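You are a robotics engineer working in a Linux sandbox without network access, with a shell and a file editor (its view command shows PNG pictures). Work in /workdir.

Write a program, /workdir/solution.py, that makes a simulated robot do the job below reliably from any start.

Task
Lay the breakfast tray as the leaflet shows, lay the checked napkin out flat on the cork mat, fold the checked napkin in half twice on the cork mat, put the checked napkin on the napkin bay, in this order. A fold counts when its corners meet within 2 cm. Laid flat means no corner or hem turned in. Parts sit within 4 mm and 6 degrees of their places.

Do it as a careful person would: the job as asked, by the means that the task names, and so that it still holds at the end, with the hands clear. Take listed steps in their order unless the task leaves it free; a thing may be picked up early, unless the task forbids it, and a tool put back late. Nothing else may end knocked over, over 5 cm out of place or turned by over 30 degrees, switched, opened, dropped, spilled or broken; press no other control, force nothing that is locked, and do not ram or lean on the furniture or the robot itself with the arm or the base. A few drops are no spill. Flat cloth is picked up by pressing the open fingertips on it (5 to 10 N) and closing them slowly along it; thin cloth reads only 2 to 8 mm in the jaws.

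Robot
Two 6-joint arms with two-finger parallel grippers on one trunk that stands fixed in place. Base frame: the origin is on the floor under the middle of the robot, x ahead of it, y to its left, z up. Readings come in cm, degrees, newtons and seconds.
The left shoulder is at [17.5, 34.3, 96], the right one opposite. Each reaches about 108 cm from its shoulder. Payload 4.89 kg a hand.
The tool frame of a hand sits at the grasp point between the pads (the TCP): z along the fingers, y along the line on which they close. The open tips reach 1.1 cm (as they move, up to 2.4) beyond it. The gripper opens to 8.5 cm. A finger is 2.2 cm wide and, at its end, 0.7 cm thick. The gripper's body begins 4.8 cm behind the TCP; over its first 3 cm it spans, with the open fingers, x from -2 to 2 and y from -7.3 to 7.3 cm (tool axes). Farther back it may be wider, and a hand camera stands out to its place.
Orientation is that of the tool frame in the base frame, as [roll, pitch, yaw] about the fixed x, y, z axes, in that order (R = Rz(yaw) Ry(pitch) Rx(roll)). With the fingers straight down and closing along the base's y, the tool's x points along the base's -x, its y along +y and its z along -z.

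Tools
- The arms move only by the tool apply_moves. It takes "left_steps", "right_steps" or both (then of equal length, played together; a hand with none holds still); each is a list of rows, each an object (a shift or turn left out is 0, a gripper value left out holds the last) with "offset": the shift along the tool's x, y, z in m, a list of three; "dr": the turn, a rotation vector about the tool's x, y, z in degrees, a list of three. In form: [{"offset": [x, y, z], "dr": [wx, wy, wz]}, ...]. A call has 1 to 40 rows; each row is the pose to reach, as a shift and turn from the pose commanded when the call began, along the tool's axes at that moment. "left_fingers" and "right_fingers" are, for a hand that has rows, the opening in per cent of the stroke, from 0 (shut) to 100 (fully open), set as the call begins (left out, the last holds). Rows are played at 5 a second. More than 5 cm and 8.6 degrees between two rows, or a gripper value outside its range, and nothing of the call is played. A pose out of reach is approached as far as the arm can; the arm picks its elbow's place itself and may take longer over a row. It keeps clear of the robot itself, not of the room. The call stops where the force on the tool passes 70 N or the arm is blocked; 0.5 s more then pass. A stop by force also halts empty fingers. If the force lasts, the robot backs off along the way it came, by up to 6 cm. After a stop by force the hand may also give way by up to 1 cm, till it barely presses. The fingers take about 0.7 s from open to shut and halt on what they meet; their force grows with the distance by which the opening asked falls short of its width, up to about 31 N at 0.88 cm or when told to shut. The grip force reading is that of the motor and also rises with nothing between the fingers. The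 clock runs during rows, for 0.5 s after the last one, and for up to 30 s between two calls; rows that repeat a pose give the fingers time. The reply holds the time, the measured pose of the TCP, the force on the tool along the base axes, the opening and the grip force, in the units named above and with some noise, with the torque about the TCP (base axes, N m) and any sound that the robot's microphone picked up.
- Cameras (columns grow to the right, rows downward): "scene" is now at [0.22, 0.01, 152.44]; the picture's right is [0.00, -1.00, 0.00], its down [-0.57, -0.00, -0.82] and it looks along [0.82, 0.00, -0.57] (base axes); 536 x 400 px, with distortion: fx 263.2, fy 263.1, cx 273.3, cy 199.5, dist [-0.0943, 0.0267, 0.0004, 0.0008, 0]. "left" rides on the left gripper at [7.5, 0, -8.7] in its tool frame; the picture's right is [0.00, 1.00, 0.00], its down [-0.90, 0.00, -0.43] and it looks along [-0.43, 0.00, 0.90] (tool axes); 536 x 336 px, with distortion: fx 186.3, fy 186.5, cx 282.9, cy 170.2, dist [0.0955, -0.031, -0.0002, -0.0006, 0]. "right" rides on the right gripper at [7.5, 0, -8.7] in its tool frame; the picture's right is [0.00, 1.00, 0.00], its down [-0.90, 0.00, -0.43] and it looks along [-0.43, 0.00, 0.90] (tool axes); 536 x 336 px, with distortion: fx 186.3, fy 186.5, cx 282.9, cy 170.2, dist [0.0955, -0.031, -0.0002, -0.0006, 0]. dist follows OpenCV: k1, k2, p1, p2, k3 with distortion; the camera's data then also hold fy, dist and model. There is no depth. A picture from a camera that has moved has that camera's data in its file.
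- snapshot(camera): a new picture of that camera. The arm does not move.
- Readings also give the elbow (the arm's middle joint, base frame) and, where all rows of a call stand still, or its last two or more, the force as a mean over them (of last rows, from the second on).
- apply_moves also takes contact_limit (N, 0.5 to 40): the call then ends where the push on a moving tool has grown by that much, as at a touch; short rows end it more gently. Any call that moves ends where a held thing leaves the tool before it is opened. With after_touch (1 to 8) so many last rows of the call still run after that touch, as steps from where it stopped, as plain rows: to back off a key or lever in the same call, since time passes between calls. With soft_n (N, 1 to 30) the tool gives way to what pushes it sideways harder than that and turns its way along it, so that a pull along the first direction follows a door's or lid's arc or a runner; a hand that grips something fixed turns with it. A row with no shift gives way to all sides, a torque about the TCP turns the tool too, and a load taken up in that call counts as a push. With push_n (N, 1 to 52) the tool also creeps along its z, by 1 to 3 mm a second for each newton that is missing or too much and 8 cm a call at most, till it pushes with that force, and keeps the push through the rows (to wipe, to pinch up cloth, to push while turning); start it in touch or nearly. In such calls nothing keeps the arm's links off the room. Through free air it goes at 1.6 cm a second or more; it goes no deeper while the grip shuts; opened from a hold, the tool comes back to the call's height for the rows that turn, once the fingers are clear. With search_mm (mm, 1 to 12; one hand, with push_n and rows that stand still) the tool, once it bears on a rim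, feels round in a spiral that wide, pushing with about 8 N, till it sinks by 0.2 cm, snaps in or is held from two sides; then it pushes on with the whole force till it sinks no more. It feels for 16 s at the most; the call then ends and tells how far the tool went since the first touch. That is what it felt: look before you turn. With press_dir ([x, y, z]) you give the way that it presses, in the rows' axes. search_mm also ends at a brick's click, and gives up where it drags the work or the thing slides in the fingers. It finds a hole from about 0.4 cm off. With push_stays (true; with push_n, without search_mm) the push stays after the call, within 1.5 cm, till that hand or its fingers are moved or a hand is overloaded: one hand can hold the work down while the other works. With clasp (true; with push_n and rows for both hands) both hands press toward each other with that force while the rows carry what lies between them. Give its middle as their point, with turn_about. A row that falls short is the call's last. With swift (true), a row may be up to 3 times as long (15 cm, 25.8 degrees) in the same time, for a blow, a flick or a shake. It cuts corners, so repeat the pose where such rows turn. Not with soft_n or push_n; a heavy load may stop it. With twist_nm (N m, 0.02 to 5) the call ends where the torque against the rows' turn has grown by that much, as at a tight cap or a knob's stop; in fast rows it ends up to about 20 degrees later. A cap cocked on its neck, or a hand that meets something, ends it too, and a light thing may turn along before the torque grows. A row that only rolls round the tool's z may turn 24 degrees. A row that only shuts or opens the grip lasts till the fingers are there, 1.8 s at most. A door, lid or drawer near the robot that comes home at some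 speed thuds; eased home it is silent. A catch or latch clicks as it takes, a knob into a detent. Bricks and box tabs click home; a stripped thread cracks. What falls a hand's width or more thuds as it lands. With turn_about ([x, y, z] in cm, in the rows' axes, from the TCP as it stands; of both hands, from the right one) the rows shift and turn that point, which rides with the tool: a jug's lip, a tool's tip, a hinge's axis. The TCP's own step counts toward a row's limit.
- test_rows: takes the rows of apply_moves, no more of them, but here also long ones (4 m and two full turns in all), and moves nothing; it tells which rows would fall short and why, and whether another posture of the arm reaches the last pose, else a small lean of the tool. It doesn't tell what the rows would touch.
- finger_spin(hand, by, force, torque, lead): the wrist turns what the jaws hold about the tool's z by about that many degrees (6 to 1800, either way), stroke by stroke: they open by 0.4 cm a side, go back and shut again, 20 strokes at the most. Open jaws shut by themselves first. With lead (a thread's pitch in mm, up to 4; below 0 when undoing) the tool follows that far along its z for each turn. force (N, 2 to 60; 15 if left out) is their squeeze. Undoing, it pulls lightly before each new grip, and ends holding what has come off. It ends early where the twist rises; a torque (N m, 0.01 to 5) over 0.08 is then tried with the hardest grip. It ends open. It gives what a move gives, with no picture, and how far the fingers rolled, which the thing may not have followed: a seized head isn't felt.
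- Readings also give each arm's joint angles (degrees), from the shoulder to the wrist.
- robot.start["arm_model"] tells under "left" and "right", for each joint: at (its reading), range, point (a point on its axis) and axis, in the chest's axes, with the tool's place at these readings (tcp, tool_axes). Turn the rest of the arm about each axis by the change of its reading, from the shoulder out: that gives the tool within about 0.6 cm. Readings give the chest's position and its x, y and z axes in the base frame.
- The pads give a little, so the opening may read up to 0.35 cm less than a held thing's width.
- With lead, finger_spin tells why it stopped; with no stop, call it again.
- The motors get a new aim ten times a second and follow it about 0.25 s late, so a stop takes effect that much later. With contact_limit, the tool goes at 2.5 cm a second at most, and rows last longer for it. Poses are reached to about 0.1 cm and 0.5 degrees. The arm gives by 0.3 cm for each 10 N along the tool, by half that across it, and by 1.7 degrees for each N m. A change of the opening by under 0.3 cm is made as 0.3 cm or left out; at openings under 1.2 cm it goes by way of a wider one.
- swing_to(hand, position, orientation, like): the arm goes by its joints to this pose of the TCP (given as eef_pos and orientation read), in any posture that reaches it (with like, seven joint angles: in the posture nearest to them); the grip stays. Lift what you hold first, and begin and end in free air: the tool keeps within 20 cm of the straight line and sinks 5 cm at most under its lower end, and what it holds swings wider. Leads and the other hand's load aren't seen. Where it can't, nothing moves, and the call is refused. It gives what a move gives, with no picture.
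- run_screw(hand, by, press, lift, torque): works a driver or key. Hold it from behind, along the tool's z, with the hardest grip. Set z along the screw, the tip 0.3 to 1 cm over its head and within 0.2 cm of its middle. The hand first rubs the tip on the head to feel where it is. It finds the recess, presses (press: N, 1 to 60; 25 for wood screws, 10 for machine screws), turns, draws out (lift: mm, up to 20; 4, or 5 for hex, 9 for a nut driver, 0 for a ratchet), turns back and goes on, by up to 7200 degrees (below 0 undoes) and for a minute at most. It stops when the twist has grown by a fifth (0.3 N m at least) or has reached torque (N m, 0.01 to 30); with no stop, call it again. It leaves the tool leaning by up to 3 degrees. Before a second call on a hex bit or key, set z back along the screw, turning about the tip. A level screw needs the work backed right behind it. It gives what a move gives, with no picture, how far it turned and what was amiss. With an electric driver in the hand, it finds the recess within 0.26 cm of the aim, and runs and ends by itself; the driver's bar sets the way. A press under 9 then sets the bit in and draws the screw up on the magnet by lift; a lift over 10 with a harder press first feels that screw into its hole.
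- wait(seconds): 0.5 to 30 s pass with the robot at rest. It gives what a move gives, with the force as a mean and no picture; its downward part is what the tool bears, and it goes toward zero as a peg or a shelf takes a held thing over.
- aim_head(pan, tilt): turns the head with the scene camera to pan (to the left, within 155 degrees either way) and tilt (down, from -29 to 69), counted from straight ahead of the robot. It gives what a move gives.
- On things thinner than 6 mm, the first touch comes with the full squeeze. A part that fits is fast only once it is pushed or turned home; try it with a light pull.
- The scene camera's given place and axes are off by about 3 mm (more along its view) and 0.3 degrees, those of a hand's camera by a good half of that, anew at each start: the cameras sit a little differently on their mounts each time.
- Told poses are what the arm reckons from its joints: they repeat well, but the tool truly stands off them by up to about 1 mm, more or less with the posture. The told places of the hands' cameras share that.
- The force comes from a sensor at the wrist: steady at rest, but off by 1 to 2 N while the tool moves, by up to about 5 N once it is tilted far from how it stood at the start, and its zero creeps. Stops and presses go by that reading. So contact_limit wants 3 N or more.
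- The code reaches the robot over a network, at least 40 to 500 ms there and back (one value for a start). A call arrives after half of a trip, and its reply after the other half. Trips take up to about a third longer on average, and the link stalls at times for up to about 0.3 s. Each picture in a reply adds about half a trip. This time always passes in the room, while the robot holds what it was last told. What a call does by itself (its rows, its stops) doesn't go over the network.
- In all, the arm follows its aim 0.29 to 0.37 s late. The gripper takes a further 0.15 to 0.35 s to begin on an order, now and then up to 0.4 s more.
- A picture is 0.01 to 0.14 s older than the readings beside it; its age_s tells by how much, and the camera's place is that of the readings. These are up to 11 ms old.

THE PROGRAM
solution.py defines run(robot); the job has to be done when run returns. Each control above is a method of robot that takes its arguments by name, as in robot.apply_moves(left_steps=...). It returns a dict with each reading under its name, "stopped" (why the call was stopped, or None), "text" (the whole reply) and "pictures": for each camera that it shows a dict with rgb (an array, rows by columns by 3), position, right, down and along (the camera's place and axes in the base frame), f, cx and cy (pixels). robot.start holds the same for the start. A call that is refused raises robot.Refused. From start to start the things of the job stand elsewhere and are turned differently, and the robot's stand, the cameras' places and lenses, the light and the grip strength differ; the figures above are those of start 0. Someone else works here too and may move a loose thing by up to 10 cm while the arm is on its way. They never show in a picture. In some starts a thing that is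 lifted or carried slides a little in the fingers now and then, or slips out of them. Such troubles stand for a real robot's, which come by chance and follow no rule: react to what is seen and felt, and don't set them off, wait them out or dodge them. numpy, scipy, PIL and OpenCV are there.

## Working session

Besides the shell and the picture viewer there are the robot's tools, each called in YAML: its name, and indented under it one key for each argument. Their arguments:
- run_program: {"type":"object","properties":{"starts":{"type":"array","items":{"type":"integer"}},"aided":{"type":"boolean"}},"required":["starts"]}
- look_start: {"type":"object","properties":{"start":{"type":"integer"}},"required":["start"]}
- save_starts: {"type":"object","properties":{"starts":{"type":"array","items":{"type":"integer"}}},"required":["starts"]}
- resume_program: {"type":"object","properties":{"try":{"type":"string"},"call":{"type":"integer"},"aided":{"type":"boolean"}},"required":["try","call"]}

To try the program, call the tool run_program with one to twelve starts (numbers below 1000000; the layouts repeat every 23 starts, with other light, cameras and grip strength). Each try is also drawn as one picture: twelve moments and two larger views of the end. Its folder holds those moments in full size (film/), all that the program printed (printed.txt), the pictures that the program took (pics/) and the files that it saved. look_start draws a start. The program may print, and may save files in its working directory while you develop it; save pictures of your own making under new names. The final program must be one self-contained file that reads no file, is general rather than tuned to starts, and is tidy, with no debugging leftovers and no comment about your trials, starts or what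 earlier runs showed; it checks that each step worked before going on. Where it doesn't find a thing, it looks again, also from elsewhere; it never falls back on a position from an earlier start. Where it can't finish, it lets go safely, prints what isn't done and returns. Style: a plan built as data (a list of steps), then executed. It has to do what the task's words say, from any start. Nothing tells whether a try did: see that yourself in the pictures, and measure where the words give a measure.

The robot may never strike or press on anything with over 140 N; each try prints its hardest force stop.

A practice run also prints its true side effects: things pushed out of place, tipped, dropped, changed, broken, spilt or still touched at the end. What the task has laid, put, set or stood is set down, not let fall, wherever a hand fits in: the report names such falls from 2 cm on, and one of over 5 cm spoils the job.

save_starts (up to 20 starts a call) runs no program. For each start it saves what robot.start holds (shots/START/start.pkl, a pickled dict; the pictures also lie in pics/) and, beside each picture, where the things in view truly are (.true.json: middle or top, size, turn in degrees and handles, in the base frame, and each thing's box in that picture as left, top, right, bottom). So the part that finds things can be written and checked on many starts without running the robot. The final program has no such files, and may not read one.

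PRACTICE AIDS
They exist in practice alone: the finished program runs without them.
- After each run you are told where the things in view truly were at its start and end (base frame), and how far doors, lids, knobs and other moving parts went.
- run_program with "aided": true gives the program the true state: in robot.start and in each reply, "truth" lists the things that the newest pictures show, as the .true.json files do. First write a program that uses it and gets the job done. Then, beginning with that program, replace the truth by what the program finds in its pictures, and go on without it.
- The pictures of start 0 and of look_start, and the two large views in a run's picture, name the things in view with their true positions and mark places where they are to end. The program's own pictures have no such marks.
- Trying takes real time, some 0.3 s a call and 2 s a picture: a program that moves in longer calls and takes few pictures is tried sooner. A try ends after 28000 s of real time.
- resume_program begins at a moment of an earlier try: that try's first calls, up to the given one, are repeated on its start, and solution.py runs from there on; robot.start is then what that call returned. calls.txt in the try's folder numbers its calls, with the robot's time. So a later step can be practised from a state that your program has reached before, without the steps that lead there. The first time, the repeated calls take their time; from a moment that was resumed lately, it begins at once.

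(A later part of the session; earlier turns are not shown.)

run_program:
  starts: [0,6,18,26,33,58]
  aided: true

```text
start 0: the program ran to its end; ended at 367 s after 204 calls; force stops 0; side effects: none; picture: runs/022_start0/film.png
truly, at the start (base frame, cm): juice glass middle [98.5, 51.9, 78.2], turned -1.0 degrees; salt shaker middle [93.3, 45.5, 77.6], turned -1.0 degrees; marmalade pot middle [88.0, 52.3, 76.6], turned -1.0 degrees; egg cup middle [79.9, 51.8, 76.3], turned 94.0 degrees; marmalade pot lid middle [84.5, 45.3, 75.9], turned 177.0 degrees; boiled egg middle [70.9, 47.0, 77.5], turned -1.0 degrees; checked napkin middle [82.2, -10.0, 76.2], its own corners [[75.4, -9.8, 74.1], [85.2, -18.0, 74.3], [80.0, -14.5, 78.3], [72.6, -2.9, 74.1]], 19% lying open; cork mat top [85.0, -7.0, 74.0], turned -90.0 degrees; napkin bay top [76.6, 27.5, 74.6], turned -90.0 degrees
truly, at the end (base frame, cm): juice glass middle [99.2, 32.2, 78.4], turned -13.0 degrees; salt shaker middle [93.3, 45.6, 77.6], turned -1.0 degrees; marmalade pot middle [89.9, 41.4, 77.0], turned -31.0 degrees; egg cup middle [90.7, 32.4, 76.5], turned 49.0 degrees; marmalade pot lid middle [89.7, 36.1, 77.4], turned -121.0 degrees; boiled egg middle [90.7, 32.4, 79.9], turned -45.0 degrees; checked napkin middle [82.2, -10.0, 76.2], its own corners [[75.4, -9.8, 74.1], [85.2, -18.0, 74.3], [80.0, -14.5, 78.3], [72.6, -2.9, 74.1]], 19% lying open; napkin bay top [76.6, 27.5, 74.6], turned -90.0 degrees; breakfast tray middle [85.0, 27.5, 74.9], turned -90.0 degrees; breakfast leaflet middle [118.5, 25.2, 87.3], turned -91.0 degrees; crockery tray middle [84.9, 49.8, 75.0], turned -91.0 degrees
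the salt shaker is no longer between the fingers
the salt shaker is no longer between the fingers
the salt shaker is no longer between the fingers
the juice glass does not sit in its place
the juice glass does not stay where it is seen
the juice glass does not stay where it is seen
stopped in row 11 (left hand): the held thing left the tool; the commanded pose is now the measured one
the marmalade pot is no longer between the fingers
the marmalade pot is no longer between the fingers
the boiled egg does not sit in its place
the marmalade pot lid does not sit in its place

start 6: the program ran to its end; ended at 191 s after 108 calls; force stops 0; side effects: none; picture: runs/022_start6/film.png
truly, at the start (base frame, cm): juice glass middle [102.6, 48.8, 78.2], turned 6.0 degrees; salt shaker middle [98.3, 41.8, 77.6], turned 6.0 degrees; marmalade pot middle [92.1, 47.9, 76.6], turned 6.0 degrees; egg cup middle [82.0, 47.1, 76.3], turned 6.0 degrees; marmalade pot lid middle [87.3, 41.4, 75.8], turned 6.0 degrees; boiled egg middle [75.8, 40.4, 77.5], turned 6.0 degrees; checked napkin middle [87.2, -10.1, 75.9], its own corners [[80.8, -7.4, 74.1], [88.0, -18.9, 74.3], [84.6, -14.7, 78.1], [81.0, 1.2, 74.1]], 20% lying open; napkin bay top [81.6, 22.5, 74.6], turned -90.0 degrees
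truly, at the end (base frame, cm): juice glass middle [104.3, 27.3, 78.4], turned -6.0 degrees; salt shaker middle [104.5, 17.2, 77.8], turned -48.0 degrees; marmalade pot middle [96.0, 17.5, 76.8], turned -13.0 degrees; egg cup middle [95.6, 27.5, 76.5], turned -27.0 degrees; marmalade pot lid middle [96.0, 17.4, 79.8], turned -8.0 degrees; boiled egg middle [95.6, 27.5, 79.9], turned -2.0 degrees; checked napkin middle [87.2, -10.1, 75.9], its own corners [[80.8, -7.4, 74.1], [88.0, -18.9, 74.3], [84.6, -14.7, 78.1], [81.0, 1.2, 74.1]], 20% lying open; napkin bay top [81.6, 22.5, 74.6], turned -90.0 degrees; breakfast tray middle [90.0, 22.5, 74.9], turned -90.0 degrees; breakfast leaflet middle [124.4, 9.8, 87.3], turned -98.0 degrees; crockery tray middle [89.4, 44.9, 75.0], turned -84.0 degrees
the egg cup is no longer between the fingers

start 18: the program ran to its end; ended at 375 s after 206 calls; force stops 0; side effects: none; picture: runs/022_start18/film.png
truly, at the start (base frame, cm): juice glass middle [98.9, 60.7, 78.2], turned 2.0 degrees; salt shaker middle [94.2, 54.0, 77.6], turned 2.0 degrees; marmalade pot middle [88.4, 60.4, 76.6], turned 2.0 degrees; egg cup middle [78.2, 60.3, 76.3], turned 2.0 degrees; marmalade pot lid middle [83.2, 54.3, 75.8], turned 2.0 degrees; boiled egg middle [71.7, 54.0, 77.5], turned 2.0 degrees; checked napkin middle [82.7, 4.1, 75.8], its own corners [[78.1, 8.1, 74.3], [84.1, -4.2, 74.3], [79.5, 1.4, 78.1], [77.2, 15.2, 74.1]], 19% lying open; napkin bay top [76.6, 37.5, 74.6], turned -90.0 degrees; crockery tray middle [85.5, 57.6, 75.0], turned -88.0 degrees
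truly, at the end (base frame, cm): juice glass middle [105.8, 38.3, 78.2], turned -20.0 degrees; salt shaker middle [99.2, 32.4, 77.6], turned -20.0 degrees; marmalade pot middle [91.1, 31.7, 77.8], turned -24.0 degrees; egg cup middle [90.6, 42.5, 76.3], turned -23.0 degrees; marmalade pot lid middle [90.8, 31.2, 80.8], turned -94.0 degrees; boiled egg middle [90.6, 42.6, 79.7], turned -21.0 degrees; checked napkin middle [82.6, 3.7, 75.7], its own corners [[78.0, 8.1, 74.1], [84.1, -4.2, 74.3], [79.5, 0.9, 77.7], [76.4, 14.6, 74.1]], 18% lying open; cork mat top [85.0, 3.0, 74.0], turned -90.0 degrees; napkin bay top [77.1, 27.4, 74.6], turned -110.0 degrees; crockery tray middle [92.2, 40.5, 75.0], turned -110.0 degrees; breakfast tray middle [85.0, 24.5, 74.9], turned -110.0 degrees; breakfast leaflet middle [120.7, 35.1, 87.3], turned -95.0 degrees
the salt shaker is no longer between the fingers
the salt shaker does not sit in its place
the juice glass does not stay where it is seen
the juice glass does not stay where it is seen
the juice glass does not stay where it is seen
the marmalade pot does not sit in its place
the marmalade pot lid does not sit in its place

start 26: the program ran to its end; ended at 254 s after 149 calls; force stops 0; side effects: none; picture: runs/022_start26/film.png
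truly, at the start (base frame, cm): juice glass middle [98.2, 40.7, 78.2], turned -2.0 degrees; salt shaker middle [93.0, 34.4, 77.6], turned -2.0 degrees; marmalade pot middle [87.7, 41.2, 76.6], turned -2.0 degrees; egg cup middle [80.7, 43.5, 76.3], turned 34.0 degrees; marmalade pot lid middle [82.0, 35.5, 75.8], turned -2.0 degrees; boiled egg middle [70.5, 36.1, 77.5], turned -2.0 degrees; checked napkin middle [89.6, -21.3, 76.0], its own corners [[84.6, -18.4, 74.1], [87.0, -31.7, 74.3], [88.9, -22.5, 81.1], [93.2, -10.5, 74.1]], 19% lying open; cork mat top [85.0, -17.0, 74.0], turned -90.0 degrees; napkin bay top [76.6, 17.5, 74.6], turned -90.0 degrees
truly, at the end (base frame, cm): juice glass middle [98.2, 40.7, 78.2], turned -2.0 degrees; salt shaker middle [93.0, 34.4, 77.6], turned -2.0 degrees; marmalade pot middle [91.0, 12.4, 76.8], turned -20.0 degrees; egg cup middle [90.5, 22.4, 76.5], turned 21.0 degrees; marmalade pot lid middle [90.9, 12.4, 79.8], turned -16.0 degrees; boiled egg middle [90.5, 22.5, 79.7], turned -10.0 degrees; checked napkin middle [89.6, -21.3, 76.0], its own corners [[84.6, -18.4, 74.1], [87.0, -31.7, 74.3], [88.9, -22.5, 81.1], [93.2, -10.5, 74.1]], 19% lying open; cork mat top [85.0, -17.0, 74.0], turned -90.0 degrees; napkin bay top [76.5, 17.4, 74.6], turned -90.0 degrees; breakfast tray middle [84.9, 17.5, 74.9], turned -90.0 degrees; breakfast leaflet middle [122.8, 17.1, 87.3], turned -74.0 degrees; crockery tray middle [84.6, 38.6, 75.0], turned -92.0 degrees
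the salt shaker is no longer between the fingers
the salt shaker is no longer between the fingers
the salt shaker is no longer between the fingers
the juice glass does not stay where it is seen
the juice glass does not stay where it is seen
the juice glass does not stay where it is seen
the egg cup does not sit in its place
the marmalade pot does not sit in its place
the boiled egg does not sit in its place

start 33: the program ran to its end; ended at 173 s after 103 calls; force stops 0; side effects: none; picture: runs/022_start33/film.png
truly, at the start (base frame, cm): juice glass middle [97.9, 51.8, 78.2], turned -2.0 degrees; salt shaker middle [92.7, 45.5, 77.6], turned -2.0 degrees; marmalade pot middle [87.4, 52.3, 76.6], turned -2.0 degrees; egg cup middle [79.7, 54.7, 76.3], turned -128.0 degrees; marmalade pot lid middle [81.7, 46.6, 75.8], turned -2.0 degrees; boiled egg middle [70.2, 47.2, 77.5], turned -2.0 degrees; checked napkin middle [81.5, -1.9, 76.1], its own corners [[76.6, 2.0, 74.1], [81.9, -10.4, 74.2], [79.0, -3.0, 79.6], [78.6, 9.5, 74.1]], 17% lying open; cork mat top [85.0, -7.0, 74.0], turned -90.0 degrees; napkin bay top [76.6, 27.5, 74.6], turned -90.0 degrees
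truly, at the end (base frame, cm): juice glass middle [99.3, 32.2, 78.4], turned -13.0 degrees; salt shaker middle [99.5, 22.3, 77.8], turned -16.0 degrees; marmalade pot middle [91.1, 22.5, 76.8], turned -26.0 degrees; egg cup middle [90.7, 32.6, 76.5], turned -144.0 degrees; marmalade pot lid middle [91.1, 22.6, 79.8], turned -18.0 degrees; boiled egg middle [90.7, 32.6, 79.9], turned -13.0 degrees; checked napkin middle [81.5, -1.9, 76.1], its own corners [[76.6, 2.0, 74.1], [81.9, -10.4, 74.2], [79.0, -3.0, 79.6], [78.6, 9.5, 74.1]], 17% lying open; cork mat top [85.0, -7.0, 74.0], turned -90.0 degrees; napkin bay top [76.6, 27.5, 74.6], turned -90.0 degrees; breakfast tray middle [85.0, 27.5, 74.9], turned -90.0 degrees; breakfast leaflet middle [120.1, 31.0, 87.3], turned -98.0 degrees; crockery tray middle [84.3, 49.7, 75.0], turned -92.0 degrees

start 58: the program ran to its end; ended at 198 s after 105 calls; force stops 0; side effects: none; picture: runs/022_start58/film.png
truly, at the start (base frame, cm): juice glass middle [98.3, 46.6, 78.2], turned -2.0 degrees; salt shaker middle [93.0, 40.4, 77.6], turned -2.0 degrees; marmalade pot middle [87.8, 47.3, 76.6], turned -2.0 degrees; egg cup middle [77.7, 48.0, 76.3], turned -2.0 degrees; marmalade pot lid middle [82.1, 41.6, 75.8], turned -2.0 degrees; boiled egg middle [70.6, 42.3, 77.5], turned -2.0 degrees; checked napkin middle [85.2, -8.5, 76.1], its own corners [[79.6, -5.0, 74.1], [85.5, -16.5, 74.1], [85.2, -8.3, 79.8], [81.5, 2.7, 74.1]], 18% lying open; cork mat top [85.0, -12.0, 74.0], turned -90.0 degrees; napkin bay top [76.6, 22.5, 74.6], turned -90.0 degrees; breakfast tray middle [85.0, 22.5, 74.9], turned -90.0 degrees; crockery tray middle [84.7, 44.7, 75.0], turned -92.0 degrees
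truly, at the end (base frame, cm): juice glass middle [99.1, 27.3, 78.4], turned -14.0 degrees; salt shaker middle [99.5, 17.3, 77.8], turned -16.0 degrees; marmalade pot middle [91.1, 17.5, 76.8], turned -22.0 degrees; egg cup middle [90.6, 27.4, 76.5], turned -47.0 degrees; marmalade pot lid middle [91.1, 17.5, 79.8], turned -18.0 degrees; boiled egg middle [90.6, 27.4, 79.9], turned -12.0 degrees; checked napkin middle [85.2, -8.5, 76.1], its own corners [[79.6, -5.0, 74.1], [85.5, -16.5, 74.1], [85.2, -8.3, 79.8], [81.5, 2.7, 74.1]], 18% lying open; cork mat top [85.0, -12.0, 74.0], turned -90.0 degrees; napkin bay top [76.6, 22.5, 74.6], turned -90.0 degrees; breakfast tray middle [85.0, 22.5, 74.9], turned -90.0 degrees; breakfast leaflet middle [118.9, 13.6, 87.3], turned -97.0 degrees; crockery tray middle [84.7, 44.7, 75.0], turned -93.0 degrees
the juice glass does not sit in its place
```

```bash
cd /workdir; ls; ls dev; wc -l dev/*.py
```

```text
__pycache__
dev
pics
runs
shots
solution.py
start0
tmp
base.py
cloth.py
e1.py
e10.py
e11.py
e12.py
e13.py
e14.py
e15.py
e2.py
e3.py
e4.py
e5.py
e6.py
e7.py
e8.py
e9.py
ex.py
kin.py
mk.sh
see.py
sheet.py
t1.py
t2.py
t3.py
t4.py
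t5.py
t6.py
t7.py
tray.py
ut.py
viewrun.py
vis.py
zoom.py
  280 dev/base.py
  232 dev/cloth.py
   23 dev/e1.py
   34 dev/e10.py
   38 dev/e11.py
   30 dev/e12.py
   25 dev/e13.py
   12 dev/e14.py
   15 dev/e15.py
   25 dev/e2.py
   27 dev/e3.py
   24 dev/e4.py
    8 dev/e5.py
   32 dev/e6.py
   52 dev/e7.py
   36 dev/e8.py
   41 dev/e9.py
   36 dev/ex.py
   19 dev/kin.py
  143 dev/see.py
   18 dev/sheet.py
   14 dev/t1.py
    9 dev/t2.py
   20 dev/t3.py
   25 dev/t4.py
   19 dev/t5.py
    5 dev/t6.py
   27 dev/t7.py
  201 dev/tray.py
   57 dev/ut.py
   10 dev/viewrun.py
  170 dev/vis.py
   15 dev/zoom.py
 1722 total
```

```bash
cd /workdir/dev; cat base.py
```

```text
from dataclasses import dataclass
from functools import cached_property

import numpy as np
import cv2
from scipy import ndimage, optimize
from scipy.spatial.transform import Rotation as Rot

# Lengths are in cm, angles in degrees, places in the base frame.
HANDS = ("left", "right")
SIDE = {"left": 1.0, "right": -1.0}
UP = np.array([0.0, 0.0, 1.0])
ARM_BASE, ARM_OFFSET, WRIST_LINK, HAND_LINK, ARM_REACH = np.array([6.0, 42.0, 96.0]), 13.4, 10.0, 24.2, 80.3
STROKE, CAMERA = 8.5, np.array([7.5, 0.0, -8.7])
FINGERS_DOWN = np.diag([-1.0, 1.0, -1.0])


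class Trouble(Exception):
    """A step did not work."""


# ---------------------------------------------------------------- geometry

def unit(deg):
    return np.stack([np.cos(np.radians(deg)), np.sin(np.radians(deg))], -1)


def heading(v):
    return float(np.degrees(np.arctan2(v[1], v[0])))


def wrap(angle, about=0.0, period=360.0):
    return (angle - about + period / 2) % period - period / 2 + about


def length(v):
    return np.linalg.norm(v, axis=-1)


def ramp(v, lo, hi):
    return np.clip((v - lo) / (hi - lo), 0, 1)


def circle(radius, z=0.0, count=48):
    return np.c_[radius * unit(np.arange(count) * 360 / count), np.full(count, z)]


def grid(half, step):
    """Level offsets that fill a rectangle."""
    x, y = (np.arange(-h, h + 1e-6, step) for h in np.broadcast_to(half, 2))
    return np.stack(np.meshgrid(x, y, [0.0], indexing="ij"), -1)[:, :, 0]


def pose(place, yaw=0.0, lean=(0.0, 0.0)):
    """A pose is [x, y, z, yaw, lean x, lean y]: fingers down, turned by yaw, then tipped toward lean."""
    return np.r_[place, yaw, lean].astype(float)


def axes(q):
    return (Rot.from_rotvec([q[5], -q[4], 0], degrees=True) * Rot.from_euler("z", q[3], degrees=True)).as_matrix() @ FINGERS_DOWN


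def moved(q, by):
    return q + np.r_[by, np.zeros(6 - len(by))]


def radial(hand, p):
    """Heading from an arm's base to a point."""
    return heading([p[0] - ARM_BASE[0], p[1] - SIDE[hand] * ARM_BASE[1]])


def reaches(hand, q, limit=ARM_REACH):
    z = axes(q)[:, 2]
    wrist = q[:3] - HAND_LINK * z - ARM_BASE * [1, SIDE[hand], 1]
    pan = heading(wrist) + SIDE[hand] * np.degrees(np.arcsin(min(1.0, ARM_OFFSET / length(wrist[:2]))))
    across = np.r_[unit(pan + 90), 0]
    link = np.cross(z, across)
    wrist = wrist - WRIST_LINK * link / length(link)
    return length(wrist - across * (wrist @ across)) < limit and abs(q[3] - pan) < 165


def leaning(hand, place, yaw, level_tips=False, most=70):
    """The most upright pose that the arm reaches there, or None; level_tips keeps both tips at one height."""
    way = radial(hand, place)
    if level_tips:
        way = wrap(yaw, way, 180)
    poses = (pose(place, yaw, tilt * unit(way)) for tilt in np.arange(0, most + 1, 2.0))
    return next((q for q in poses if reaches(hand, q)), None)


def tip_reach(gap):
    """How far the fingertips stand out beyond the TCP."""
    return 2.4 - 1.3 * (gap / STROKE) ** 2.5


def hand_points(q, gap):
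    """Points on the faces of the fingers, the gripper's body and its camera that can meet something below."""
    g, tip = gap / 2, tip_reach(gap)
    finger = [(1.1, g, tip), (1.1, g + 0.8, tip), (1.1, g + 1.4, tip - 1.8), (1.3, g + 1.7, tip - 3.2),
              (1.9, g + 2.8, tip - 4.2), (2.0, 4.8 + 0.6 * g, -4.8), (3.6, 2.0, -5.2)]
    points = [(sx * x, sy * y, z) for x, y, z in finger for sx in (-1, 0, 1) for sy in (-1, 1)]
    points += [(x, y, z) for x, z in ((5.5, -7.3), (8.0, -7.3), (10.0, -8.5), (10.0, -12.0)) for y in (-2.6, 0, 2.6)]
    return q[:3] + np.array(points) @ axes(q).T


def clearance(points, things):
    """The least distance from the points to upright cylinders, each given as (foot, radius, height)."""
    return min([np.maximum(length(points[:, :2] - foot[:2]) - radius, points[:, 2] - foot[2] - height).min()
                for foot, radius, height in things], default=np.inf)


# ---------------------------------------------------------------- cameras

class Picture:
    def __init__(self, data, hands=()):
        self.rgb = np.ascontiguousarray(data["rgb"], np.uint8)
        self.pos = np.array(data["position"], float)
        u, _, vt = np.linalg.svd(np.array([data["right"], data["down"], data["along"]], float))
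        self.R = u @ vt
        self.K = np.array([[data["f"], 0, data["cx"]], [0, data.get("fy", data["f"]), data["cy"]], [0, 0, 1.0]])
        self.dist = np.array(data.get("dist", np.zeros(5)), float)
        self.free = np.zeros(self.rgb.shape[:2], np.uint8)
        self.free[2:-2, 2:-2] = 1
        for q, gap in hands:
            self.blank_hand(q[:3], axes(q), gap)

    def project(self, points):
        c = (np.asarray(points, float) - self.pos) @ self.R.T
        x, y = (c[..., k] / np.maximum(c[..., 2], 1e-3) for k in (0, 1))
        r2 = x * x + y * y
        k1, k2, p1, p2, k3 = self.dist
        gain = 1 + r2 * (k1 + r2 * (k2 + r2 * k3))
        u = x * gain + 2 * p1 * x * y + p2 * (r2 + 2 * x * x)
        v = y * gain + p1 * (r2 + 2 * y * y) + 2 * p2 * x * y
        pixels = np.stack([u * self.K[0, 0] + self.K[0, 2], v * self.K[1, 1] + self.K[1, 2]], -1)
        pixels[r2 > 3.0] = -1e3
        return pixels

    def sample(self, layer, pixels, nearest=False):
        """A layer's values at pixels of any shape; 0 outside the picture."""
        flat = pixels.reshape(-1, 2).astype(np.float32)
        flat = np.pad(flat, ((0, -len(flat) % 1000), (0, 0))).reshape(-1, 1000, 2)
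        values = cv2.remap(layer, flat, None, cv2.INTER_NEAREST if nearest else cv2.INTER_LINEAR)
        return values.reshape(-1, *layer.shape[2:])[:pixels[..., 0].size].reshape(*pixels.shape[:-1], *layer.shape[2:])

    def shows(self, pixels):
        return self.sample(self.free, pixels, True) > 0

    @cached_property
    def log(self):
        return cv2.GaussianBlur(np.log(self.rgb.astype(np.float32) + 8), (0, 0), 0.6)

    @cached_property
    def tint(self):
        """Redness, yellowness and brightness, each counted from those of the green table top."""
        tint = np.dstack([self.log[..., 0] - self.log[..., 1], self.log[..., 1] - self.log[..., 2], self.log.mean(-1)])
        table = (tint[..., 0] < -0.03) & (tint[..., 1] > 0.06) & (tint[..., 2] > 3.9) & (self.free > 0)
        return tint - (np.median(tint[table], 0) if table.sum() > 300 else np.float32([-0.15, 0.22, 4.7]))

    def blank_hand(self, p, r, gap):
        """Marks the pixels that a gripper covers."""
        def block(*levels):
            return np.array([[s * x, y, z] for x, y0, y1, z in levels for s in (-1, 1) for y in (y0, y1)])
        g, tip = gap / 2, tip_reach(gap) + 0.2
        finger = [block((1.3, g - 0.2, g + 1.0, tip), (1.4, g - 0.2, g + 2.0, tip - 4.0)),
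                  block((2.1, g + 0.2, g + 3.2, tip - 3.6), (2.1, 0.6, 5.0 + 0.6 * g, -6.5), (2.1, 0.6, 5.5, -9.0))]
        blocks = finger + [f * [1, -1, 1] for f in finger] + [block((3.6, -4.5, 4.5, -5.2), (4.0, -4.5, 4.5, -9.0))]
        if length(self.pos - p - r @ CAMERA) > 1.5:
            blocks.append(block((7.5, -5, 5, -7.0), (7.5, -5, 5, -30.0)) + [2.5, 0, 0])
        mix = np.linspace(0, 1, 7)[:, None, None, None]
        for b in blocks:
            pixels = self.project(p + (b[:, None] * mix + b[None] * (1 - mix)).reshape(-1, 3) @ r.T)
            pixels = pixels[pixels[:, 0] > -999]
            if len(pixels) > 2:
                cv2.fillConvexPoly(self.free, cv2.convexHull(pixels.astype(np.int32)), 0)


# ---------------------------------------------------------------- motion

class Body:
    """The robot, moved by poses in the base frame."""

    def __init__(self, robot):
        self.robot, self.last = robot, dict(robot.start)
        self.yaw = {hand: 0.0 for hand in HANDS}
        self.mount_error = {hand: np.zeros(6) for hand in HANDS}

    def call(self, control, **args):
        try:
            self.last.update(getattr(self.robot, control)(**args))
        except self.robot.Refused as refusal:
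            raise Trouble(f"{control} was refused: {refusal}") from None

    def at(self, hand):
        r = Rot.from_euler("xyz", self.last[hand + "_orientation"], degrees=True).as_matrix()
        lean = np.degrees(np.arccos(np.clip(-r[2, 2], -1, 1))) * unit(heading(r[:, 2]))
        turn = axes(pose(np.zeros(3), 0, lean)).T @ r
        self.yaw[hand] = wrap(-heading(turn[:, 0]), self.yaw[hand])
        return pose(self.last[hand + "_eef_pos"], self.yaw[hand], lean)

    def gap(self, hand):
        return self.last[hand + "_finger_gap"]

    def force(self, hand):
        return np.array(self.last[hand + "_ft_force"], float)

    def snap(self, camera):
        self.call("snapshot", camera=camera)
        pic = Picture(self.last["pictures"][camera], [(self.at(h), self.gap(h)) for h in HANDS])
        if camera in HANDS:
            shift, turn = self.mount_error[camera].reshape(2, 3) @ axes(self.at(camera)).T
            pic.pos, pic.R = pic.pos + shift, Rot.from_rotvec(turn).apply(pic.R)
        return pic

    def play(self, rows, gaps=None, **options):
        """Plays up to 40 poses for each hand in rows."""
        for hand, poses in rows.items():
            q0 = self.at(hand)
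            r0 = axes(q0)
            options[hand + "_steps"] = [
                {"offset": (r0.T @ (q[:3] - q0[:3]) / 100).tolist(),
                 "dr": Rot.from_matrix(r0.T @ axes(q)).as_rotvec(degrees=True).tolist()} for q in poses]
            if gaps and hand in gaps:
                options[hand + "_fingers"] = float(np.clip(100 * gaps[hand] / STROKE, 0, 100))
            self.yaw[hand] = (q0[3] + poses[-1][3]) / 2
        self.call("apply_moves", **options)
        return self.last["stopped"]

    def go(self, ways, gaps=None, step=4.5, rest=0, **options):
        """Moves hands together through their lists of poses; returns why the move was stopped, or None."""
        ways = {h: np.atleast_2d(w) for h, w in ways.items()}
        rows = {h: [self.at(h)] for h in ways}
        for leg in range(max(len(w) for w in ways.values())):
            ends = {h: (rows[h][-1], w[min(leg, len(w) - 1)]) for h, w in ways.items()}
            n = int(np.ceil(max(max(length(b[:3] - a[:3]) / step, length(b[3:] - a[3:]) / 7.5, 1e-3)
                                for a, b in ends.values())))
            for h, (a, b) in ends.items():
                rows[h] += [a + (b - a) * k / n for k in range(1, n + 1)]
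        rows = {h: r[1:] + r[-1:] * rest for h, r in rows.items()}
        for first in range(0, len(next(iter(rows.values()))), 38):
            part = {h: r[first:first + 38] for h, r in rows.items()}
            if self.play(part, gaps if first == 0 else None, **options):
                return self.last["stopped"]
            if "push_n" not in options and any(length(self.at(h)[:3] - r[-1][:3]) > 0.9 for h, r in part.items()):
                return "the arm fell short"
        return None

    def move(self, ways, gaps=None, **options):
        """Like go, for moves that nothing should stop."""
        stop = self.go(ways, gaps, **options)
        if stop:
            raise Trouble(stop)

    def stay(self, hands, gap=None, rows=2, **options):
        gaps = None if gap is None else {h: gap for h in hands}
        return self.play({h: [self.at(h)] * rows for h in hands}, gaps, **options)

    def raise_to(self, hands, z):
        low = {h: moved(self.at(h), (z - self.at(h)[2]) * UP) for h in hands if self.at(h)[2] < z - 0.5}
        return self.go({h: within_reach(h, q) for h, q in low.items()}) if low else None


def within_reach(hand, q):
    """The pose, leaned further if the arm needs that."""
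    way = unit(radial(hand, q))
    for extra in np.arange(0, 60, 2.0):
        if reaches(hand, q + np.r_[0, 0, 0, 0, extra * way]):
            return q + np.r_[0, 0, 0, 0, extra * way]
    raise Trouble(f"the {hand} arm does not reach {q[:3].round()}")


def view_pose(hand, target, distance, yaw=None, least=-10):
    """A pose from which the hand's camera sees the target clear of the fingers, from as steeply as it can."""
    yaw = 0.7 * radial(hand, target) if yaw is None else yaw
    for tilt in np.arange(least, 50, 2.0):
        q = pose(target, yaw, tilt * unit(yaw))
        q[:3] -= distance * axes(pose(target, yaw, (tilt + 9.5) * unit(yaw)))[:, 2] + axes(q) @ CAMERA
        if reaches(hand, q):
            break
    return q
```

```bash
cd /workdir/dev; cat see.py; cat tray.py
```

```text
# ---------------------------------------------------------------- seeing the trays and the crockery

TRAY_SIZE, TRAY_FLOOR, TRAY_RIM, WELL_TOP = (38.0, 21.0), 74.6, 75.8, 75.0
MAT_SIZE = (2 * MAT_HALF, 2 * MAT_HALF)
CROCKERY_FLOOR, BAY = 74.4, np.array([-8.4, 0.0])

# Ranges of redness, yellowness and brightness (see Picture.tint).
COLOURS = {"green": [(-0.55, -0.16), (-0.12, 0.4), (-1.2, 0.3)],
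           "white": [(0.10, 0.27), (-0.28, -0.05), (-0.3, 1.5)],
           "red": [(0.62, 1.4), (-0.15, 0.3), (-1.0, 0.8)],
           "marmalade": [(0.6, 1.4), (0.3, 1.8), (-2.0, -0.2)],
           "pale blue": [(-0.15, 0.06), (-0.31, -0.13), (-1.5, 0.8)],
           "shell": [(0.39, 0.56), (0.07, 0.27), (-0.5, 0.6)]}


@dataclass(eq=False)
class Part:
    """A round thing. Rings are (height over its foot, radius)."""
    name: str
    outline: list       # rings that span its silhouette
    rims: list          # rings that show as edges from above
    patches: list       # rings with their colour
    grip: tuple         # where it is held: height, width, and depth between the fingers

    @property
    def height(self):
        return max(z for z, _ in self.outline)

    @property
    def radius(self):
        return max(r for _, r in self.outline)


EGG_RINGS = [(2.55 - (2.55 if a < 90 else 3.05) * unit(a)[0], 2.15 * unit(a)[1]) for a in range(45, 181, 9)]
GLASS = Part("juice glass", [(0, 2.38), (7.5, 2.8)], [(7.5, 2.8)], [(1.5, 1.6, "green"), (6, 2, "green")], (7.0, 5.6, 2.8))
SALT = Part("salt shaker", [(0, 1.4), (0.4, 1.5), (2, 1.48), (5.7, 1.25), (6.5, 0.7)], [],
            [(1, 0.9, "white"), (2.5, 0.9, "white")], (3.2, 2.9, 1.0))
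POT = Part("marmalade pot", [(0, 2.35), (4.4, 2.4)], [(4.4, 2.4), (4.4, 1.95)],
           [(4.4, 2.18, "red"), (3.8, 0.9, "marmalade")], (3.4, 4.8, 1.2))
CUP = Part("egg cup", [(0, 1.9), (3.8, 2.35)], [(3.8, 2.35), (3.8, 1.95)],
           [(3.8, 2.15, "pale blue"), (3.5, 1.1, "pale blue")], (3.7, 4.7, 1.5))
LID = Part("marmalade pot lid", [(0.6, 2.45), (0.9, 2.45), (2.9, 0.6)], [],
           [(0.9, 1.9, "red"), (1.2, 1.0, "red"), (2.4, 0.3, "red")], (2.3, 1.5, 0.6))
EGG = Part("boiled egg", EGG_RINGS, [], [(2.7, 1.6, "shell"), (4, 0.7, "shell")], (2.55, 4.3, 0.5))
PARTS = (SALT, GLASS, CUP, POT, EGG, LID)

# The wells of the breakfast tray: place from the tray's middle, and radius.
WELLS = {"far left": (14.25, 4.75, 2.52), "far right": (14.62, -5.27, 1.63),
         "near left": (5.65, 4.95, 2.05), "near right": (6.05, -5.03, 2.55)}


def find_board(pic, size, around, within, step):
    """The middle of a wooden or cork rectangle on the green table, or None."""
    half = np.array(size) / 2
    places = np.r_[around[:2], TABLE_Z + 0.3] + grid(half + within + 3, step)
    pixels = pic.project(places)
    red, yellow, _ = np.moveaxis(pic.sample(pic.tint, pixels), -1, 0)
    warm = ramp(red, 0.15, 0.28) * ramp(yellow, -0.5, -0.3) * pic.shows(pixels)
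    green = ramp(np.hypot(red, yellow), 0.22, 0.12) * pic.shows(pixels)

    def total(layer, grown):
        box = 2 * np.round((half + grown) / step).astype(int) + 1
        return ndimage.uniform_filter(layer, box, mode="constant") * box.prod()

    def band(layer, inner, outer):
        return (total(layer, outer) - total(layer, inner)) / (total(np.ones_like(layer), outer) - total(np.ones_like(layer), inner)).max()

    score = band(warm - green, -2, 0) + band(green - warm, 0, 2) + band(warm - green, -half.min(), 0)
    best = np.unravel_index(np.argmax(score), score.shape)
    return places[best][:2] if score[best] > 1.5 else None


def find_well(pic, near, radius):
    """The middle of an empty well's rim, or None."""
    rays = circle(1.0)
    middle = np.r_[near[:2], WELL_TOP]
    for slack in (1.0, 0.6):
        points = middle + rays[:, None] * (radius + np.arange(slack, -slack, -0.03))[:, None]
        pixels = pic.project(points)
        slope = length(ndimage.gaussian_filter1d(pic.sample(pic.log, pixels), 1.5, axis=1, order=1))
        edges = (slope == ndimage.maximum_filter1d(slope, 5, axis=1)) & (slope > 0.45 * slope.max(1, keepdims=True))
        edges[:, :2] = False
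        rim = points[np.arange(len(rays)), edges.argmax(1), :2][pic.shows(pixels).all(1) & edges.any(1)]
        if len(rim) < 36:
            return None
        fit = optimize.least_squares(lambda c: length(rim - c[:2]) - c[2], np.r_[middle[:2], radius], loss="cauchy", f_scale=0.06)
        middle[:2] = fit.x[:2]
    return middle if np.median(np.abs(fit.fun)) < 0.08 and abs(fit.x[2] - radius) < 0.2 else None


def colour_match(pic, part, feet):
    """How well the picture has the part's colours if it stands at each of these places (0 to 1)."""
    shares = []
    for z, radius, colour in part.patches:
        pixels = pic.project(feet[..., None, :] + circle(radius, z, 10))
        low, high = np.array(COLOURS[colour]).T
        tint = pic.sample(pic.tint, pixels)
        match = ramp(np.maximum(low - tint, tint - high).max(-1), 0.06, 0.0)
        shares.append((match * pic.shows(pixels)).mean(-1))
    return np.prod(shares, axis=0) ** (1 / len(shares))


def contour(pic, part, foot):
    """Points of the part that show as edges, from its foot, and the edges' normals in the picture."""
    cloud = np.vstack([circle(r, z) for z, r in part.outline])
    hull = cloud[cv2.convexHull(pic.project(foot + cloud).astype(np.float32), returnPoints=False).ravel()]
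    points, normals = [], []
    for loop in [hull] + [circle(r, z) for z, r in part.rims]:
        loop = np.vstack([loop, loop[:1]])
        run = np.r_[0, np.cumsum(length(np.diff(pic.project(foot + loop), axis=0)))]
        loop = np.stack([np.interp(np.linspace(0, run[-1], 48, endpoint=False), run, c) for c in loop.T], -1)
        along = pic.project(foot + np.roll(loop, 1, 0)) - pic.project(foot + np.roll(loop, -1, 0))
        points.append(loop)
        normals.append(along[:, ::-1] * [1, -1] / (length(along)[:, None] + 1e-9))
    return np.vstack(points), np.vstack(normals)


def edge_match(pic, part, foot, offsets):
    """How sharply the part's edges show if it stands at each offset from foot (0 to 1)."""
    points, normals = contour(pic, part, foot)
    pixels = pic.project(foot + offsets[..., None, :] + points)
    step = length(pic.sample(pic.log, pixels + normals) - pic.sample(pic.log, pixels - normals))
    shown = pic.shows(pixels)
    return (step / (step + 0.4) * shown).sum(-1) / np.maximum(shown.sum(-1), 0.6 * len(points))


def find_part(pic, part, around, within):
    """Where the part stands upright, at the height of around: (foot, score), or None."""
    feet = around + grid(within, 0.4)
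    match = ndimage.gaussian_filter(colour_match(pic, part, feet), 0.8)
    peaks = np.flatnonzero((match == ndimage.maximum_filter(match, 5)) & (match > 0.3))
    found = []
    for foot in feet.reshape(-1, 3)[peaks[np.argsort(-match.ravel()[peaks])][:8]]:
        for half, step in ((1.2, 0.12), (0.16, 0.02)):
            offsets = grid(half, step).reshape(-1, 3)
            score = edge_match(pic, part, foot, offsets)
            if step > 0.1:
                score *= colour_match(pic, part, foot + offsets) ** 0.5
            foot = foot + offsets[np.argmax(score)]
        found.append((foot, score.max() * colour_match(pic, part, foot) ** 0.5))
    return max(found, key=lambda f: f[1], default=None)


# ---------------------------------------------------------------- laying the tray

HOVER_Z, JAW_ROOM, EGG_RING = 86.5, 1.8, 0.3
SEAT_IN = {CUP: 2.0, POT: 3.9}      # height of the foot of what sits in these, over their own foot


class Table:
    """What is known of the table: where the tray, its wells, the mat and the parts are."""

    def __init__(self):
        self.tray = self.mat = None
        self.wells, self.feet = {}, {}

    def things(self, but=()):
        return [(foot, part.radius, part.height) for part, foot in self.feet.items() if part not in but]


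class TrayWork:
    """The left hand's work with the crockery."""

    def __init__(self, body, table):
        self.body, self.table = body, table

    def travel(self, q, gap=STROKE):
        """Goes to a pose that is above all the crockery."""
        self.body.raise_to(["left"], HOVER_Z)
        self.body.move({"left": q}, {"left": gap}, rest=2)

    def view(self, target, distance, yaw=None):
        self.travel(view_pose("left", np.r_[target[:2], WELL_TOP], distance, yaw))
        return self.body.snap("left")

    def find_boards(self):
        body, table = self.body, self.table
        body.move({h: pose([42, 62 * SIDE[h], 104]) for h in HANDS})
        for pan, tilt in ((0, 42), (20, 35), (-20, 35), (0, 55)):
            body.call("aim_head", pan=pan, tilt=tilt)
            pic = body.snap("scene")
            tray, mat = (find_board(pic, size, [85, 5], np.array([25, 55]), 0.5) for size in (TRAY_SIZE, MAT_SIZE))
            if tray is not None and mat is not None:
                break
        else:
            raise Trouble("the breakfast tray and the cork mat are not to be seen")
        pic = self.view(tray - [4, 5], 45, 0)
        table.tray, table.mat = (find_board(pic, size, rough, 4, 0.25) for size, rough in ((TRAY_SIZE, tray), (MAT_SIZE, mat)))
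        if table.tray is None or table.mat is None:
            raise Trouble("the hand's camera does not find the tray and the mat again")

    def measure_wells(self):
        """Sights the wells from several sides, and solves for their places and for how the camera sits on the hand."""
        body, table = self.body, self.table
        middle = table.tray + np.mean(list(WELLS.values()), 0)[:2]
        ahead, sightings = radial("left", middle), []
        for distance, turn in ((30, 0), (20, -50), (20, 50), (20, 0)):
            pic = self.view(middle, distance, ahead + turn)
            r = axes(body.at("left"))
            for k, well in enumerate(WELLS.values()):
                seen = find_well(pic, table.tray + well[:2], well[2])
                if seen is not None:
                    ray = seen - pic.pos
                    onto = np.eye(3) - np.outer(ray, UP) / ray[2]
                    effect = onto @ np.hstack([r, np.cross(r.T, ray).T])
                    sightings.append((k, seen, effect, 20 / length(ray)))
        if len({k for k, *_ in sightings}) < len(WELLS):
            raise Trouble("not every well of the tray is to be seen")

        def misfit(x):
            off = [(seen + effect @ x[:6] - np.r_[x[6:].reshape(-1, 2)[k], 0])[:2] * weight for k, seen, effect, weight in sightings]
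            return np.r_[np.ravel(off) / 0.05, x[:3] / 0.17, x[3:6] / np.radians(0.2)]

        first = np.ravel([table.tray + well[:2] for well in WELLS.values()])
        fit = optimize.least_squares(misfit, np.r_[np.zeros(6), first], loss="soft_l1")
        body.mount_error["left"] += fit.x[:6]
        table.wells = {name: np.r_[xy, TRAY_FLOOR] for name, xy in zip(WELLS, fit.x[6:].reshape(-1, 2))}
        log("mount", fit.x[:3], np.degrees(fit.x[3:6]), len(sightings), "rms", np.std(fit.fun[:-6]) * 0.05, "wells", np.array(list(table.wells.values()))[:, :2])

    def sight(self, pic, part, around, within, least=0.3):
        found = find_part(pic, part, around, within)
        log("  sight", part.name, found[0] if found else None, found[1] if found else 0)
        if found is None or found[1] < least:
            return None
        self.table.feet[part] = found[0]
        return found[0]

    def take_stock(self, parts):
        """Looks for parts beside the tray, from other sides too if one of them is not seen."""
        area, missing = self.table.tray + [0, 25], list(parts)
        for shift, distance, yaw in (([-4, -2], 38, 0), ([8, -2], 26, -30), ([-10, -2], 26, 30), ([0, -14], 36, 0)):
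            pic = self.view(area + shift, distance, yaw)
            missing = [part for part in missing if self.sight(
                pic, part, np.r_[area + [0, shift[1]], CROCKERY_FLOOR + EGG_RING * (part is EGG)], (26, 17)) is None]
            if not missing:
                return
        for part in missing:
            self.table.feet.pop(part, None)

    @staticmethod
    def holding(part, foot, yaw, tilt):
        height, width, depth = part.grip
        q = pose(foot + height * UP, yaw, tilt * unit(yaw))
        return moved(q, (depth - tip_reach(width)) * axes(q)[:, 2])

    def grips(self, part, foot, seat, base):
        """Poses to take the part and to set it down, with one lean, as clear of the other things as may be."""
        things, gap = self.table.things(but=(part, base)), part.grip[1] + JAW_ROOM

        def best(place, tilt):
            options = [(-np.inf, None)]
            for turn in range(-90, 91, 10):
                q = self.holding(part, place, radial("left", place) + turn, tilt)
                if reaches("left", q) and reaches("left", np.r_[q[:2], HOVER_Z, q[3:]]):
                    options.append((min(1.5, clearance(hand_points(q, gap), things)) - abs(turn) / 150, q))
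            return max(options, key=lambda o: o[0])

        pairs = [(best(foot, tilt), best(seat, tilt), tilt) for tilt in range(0, 41, 4)]
        take, put, _ = max(pairs, key=lambda p: p[0][0] + p[1][0] - p[2] / 25)
        if take[1] is None or put[1] is None:
            raise Trouble(f"the {part.name} is out of reach")
        log("  grips", take[1], take[0], put[1], put[0])
        return take[1], put[1]

    def pick(self, part, seat, base):
        """Takes the part; returns the pose at which it then sits on its seat."""
        body, feet = self.body, self.table.feet
        gap = min(STROKE, part.grip[1] + JAW_ROOM)
        for _ in range(4):
            if part not in feet:
                self.take_stock([part])
            if part not in feet:
                raise Trouble(f"the {part.name} is not to be found")
            expected = feet.pop(part)
            take, put = self.grips(part, expected, seat, base)
            self.travel(np.r_[take[:2], HOVER_Z, take[3:]])
            foot = self.sight(body.snap("left"), part, expected, 11)
            if foot is not None and length(foot - expected) < 0.8:
                break
        else:
            raise Trouble(f"the {part.name} does not stay where it is seen")
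        take = moved(take, foot - expected)
        body.move({"left": np.r_[take[:2], max(HOVER_Z - 2, take[2]), take[3:]]}, {"left": gap}, rest=3)
        if body.go({"left": take}, step=0.5, rest=1, contact_limit=5):
            raise Trouble(f"the fingers met something on the way to the {part.name}")
        seen = self.sight(body.snap("left"), part, foot, 1.5, 0.2)
        if seen is None or length(seen - foot) > 0.6:
            raise Trouble(f"the {part.name} is no longer between the fingers")
        aside = axes(take)[:, 0] * [1, 1, 0]
        askew = ((seen + foot) / 2 - foot - body.at("left")[:3] + take[:3]) @ aside / length(aside) ** 2
        body.stay(["left"], 0, rows=5)
        rep("gripped", ["left"])
        if abs(body.gap("left") - part.grip[1]) > 0.7:
            raise Trouble(f"the {part.name} is not in the grip")
        del feet[part]
        return moved(put, -askew * axes(put)[:, 0] * [1, 1, 0] + (body.at("left")[2] - take[2]) * UP), foot

    def carry(self, part, foot, put, seat):
        """Brings the part over its seat, no higher than it takes to clear the rims and the other things."""
        body, things = self.body, self.table.things()
        take = body.at("left")
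        for z in np.arange(max(TRAY_RIM + 1.3, seat[2] + 2.2), HOVER_Z, 0.5):
            way = [moved(take, (z - foot[2]) * UP), moved(put, (z - seat[2]) * UP)]
            mix = np.linspace(0, 1, 25)
            load = np.vstack([np.r_[foot[:2] + s * (seat - foot)[:2], z] + circle(part.radius, 0, 12) for s in mix])
            hand = np.vstack([hand_points(way[0] + s * (way[1] - way[0]), part.grip[1]) for s in mix])
            if clearance(np.vstack([load, hand]), things) > 1.0:
                break
        log("  carry at", z)
        body.move({"left": [way[0], way[0], way[1]]}, step=2.5, rest=1)
        rep("carried", ["left"])

    def set_down(self, part, put, base):
        body = self.body
        body.move({"left": moved(put, 2.0 * UP)}, step=2, rest=1)
        if not body.go({"left": moved(put, -1.0 * UP)}, step=0.2, contact_limit=3.5):
            raise Trouble(f"the {part.name} met nothing at its place")
        body.stay(["left"], rows=2)
        high = body.at("left")[2] - put[2]
        rep(f"touched {high:.2f}", ["left"])
        if high > 0.2 and part is not EGG:
            body.stay(["left"], rows=3, push_n=8, search_mm=4, press_dir=(-axes(put)[2]).tolist())
            rep(f"searched {body.at('left')[2] - put[2]:.2f} " + body.last["text"][:0], ["left"])
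        body.stay(["left"], min(STROKE, part.grip[1] + JAW_ROOM), rows=5)

    def seat_of(self, place):
        if place in SEAT_IN:
            return self.table.feet[place] + SEAT_IN[place] * UP
        return self.table.wells[place]

    def lay(self, part, place):
        body = self.body
        seat, base = self.seat_of(place), place if place in SEAT_IN else None
        put, foot = self.pick(part, seat, base)
        self.carry(part, foot, put, seat)
        self.set_down(part, put, base)
        self.travel(np.r_[put[:2], max(HOVER_Z, seat[2] + part.height + 4), put[3:]])
        seen = self.sight(body.snap("left"), part, seat, 4, 0.2)
        t = body.T.get(part.name)
        log("LAID", part.name, None if seen is None else seen - seat, t and (t["centre"], t["tilt"], t["foot_top_z"]))
        if seen is None or length(seen - seat) > 0.25:
            raise Trouble(f"the {part.name} does not sit in its place")
```

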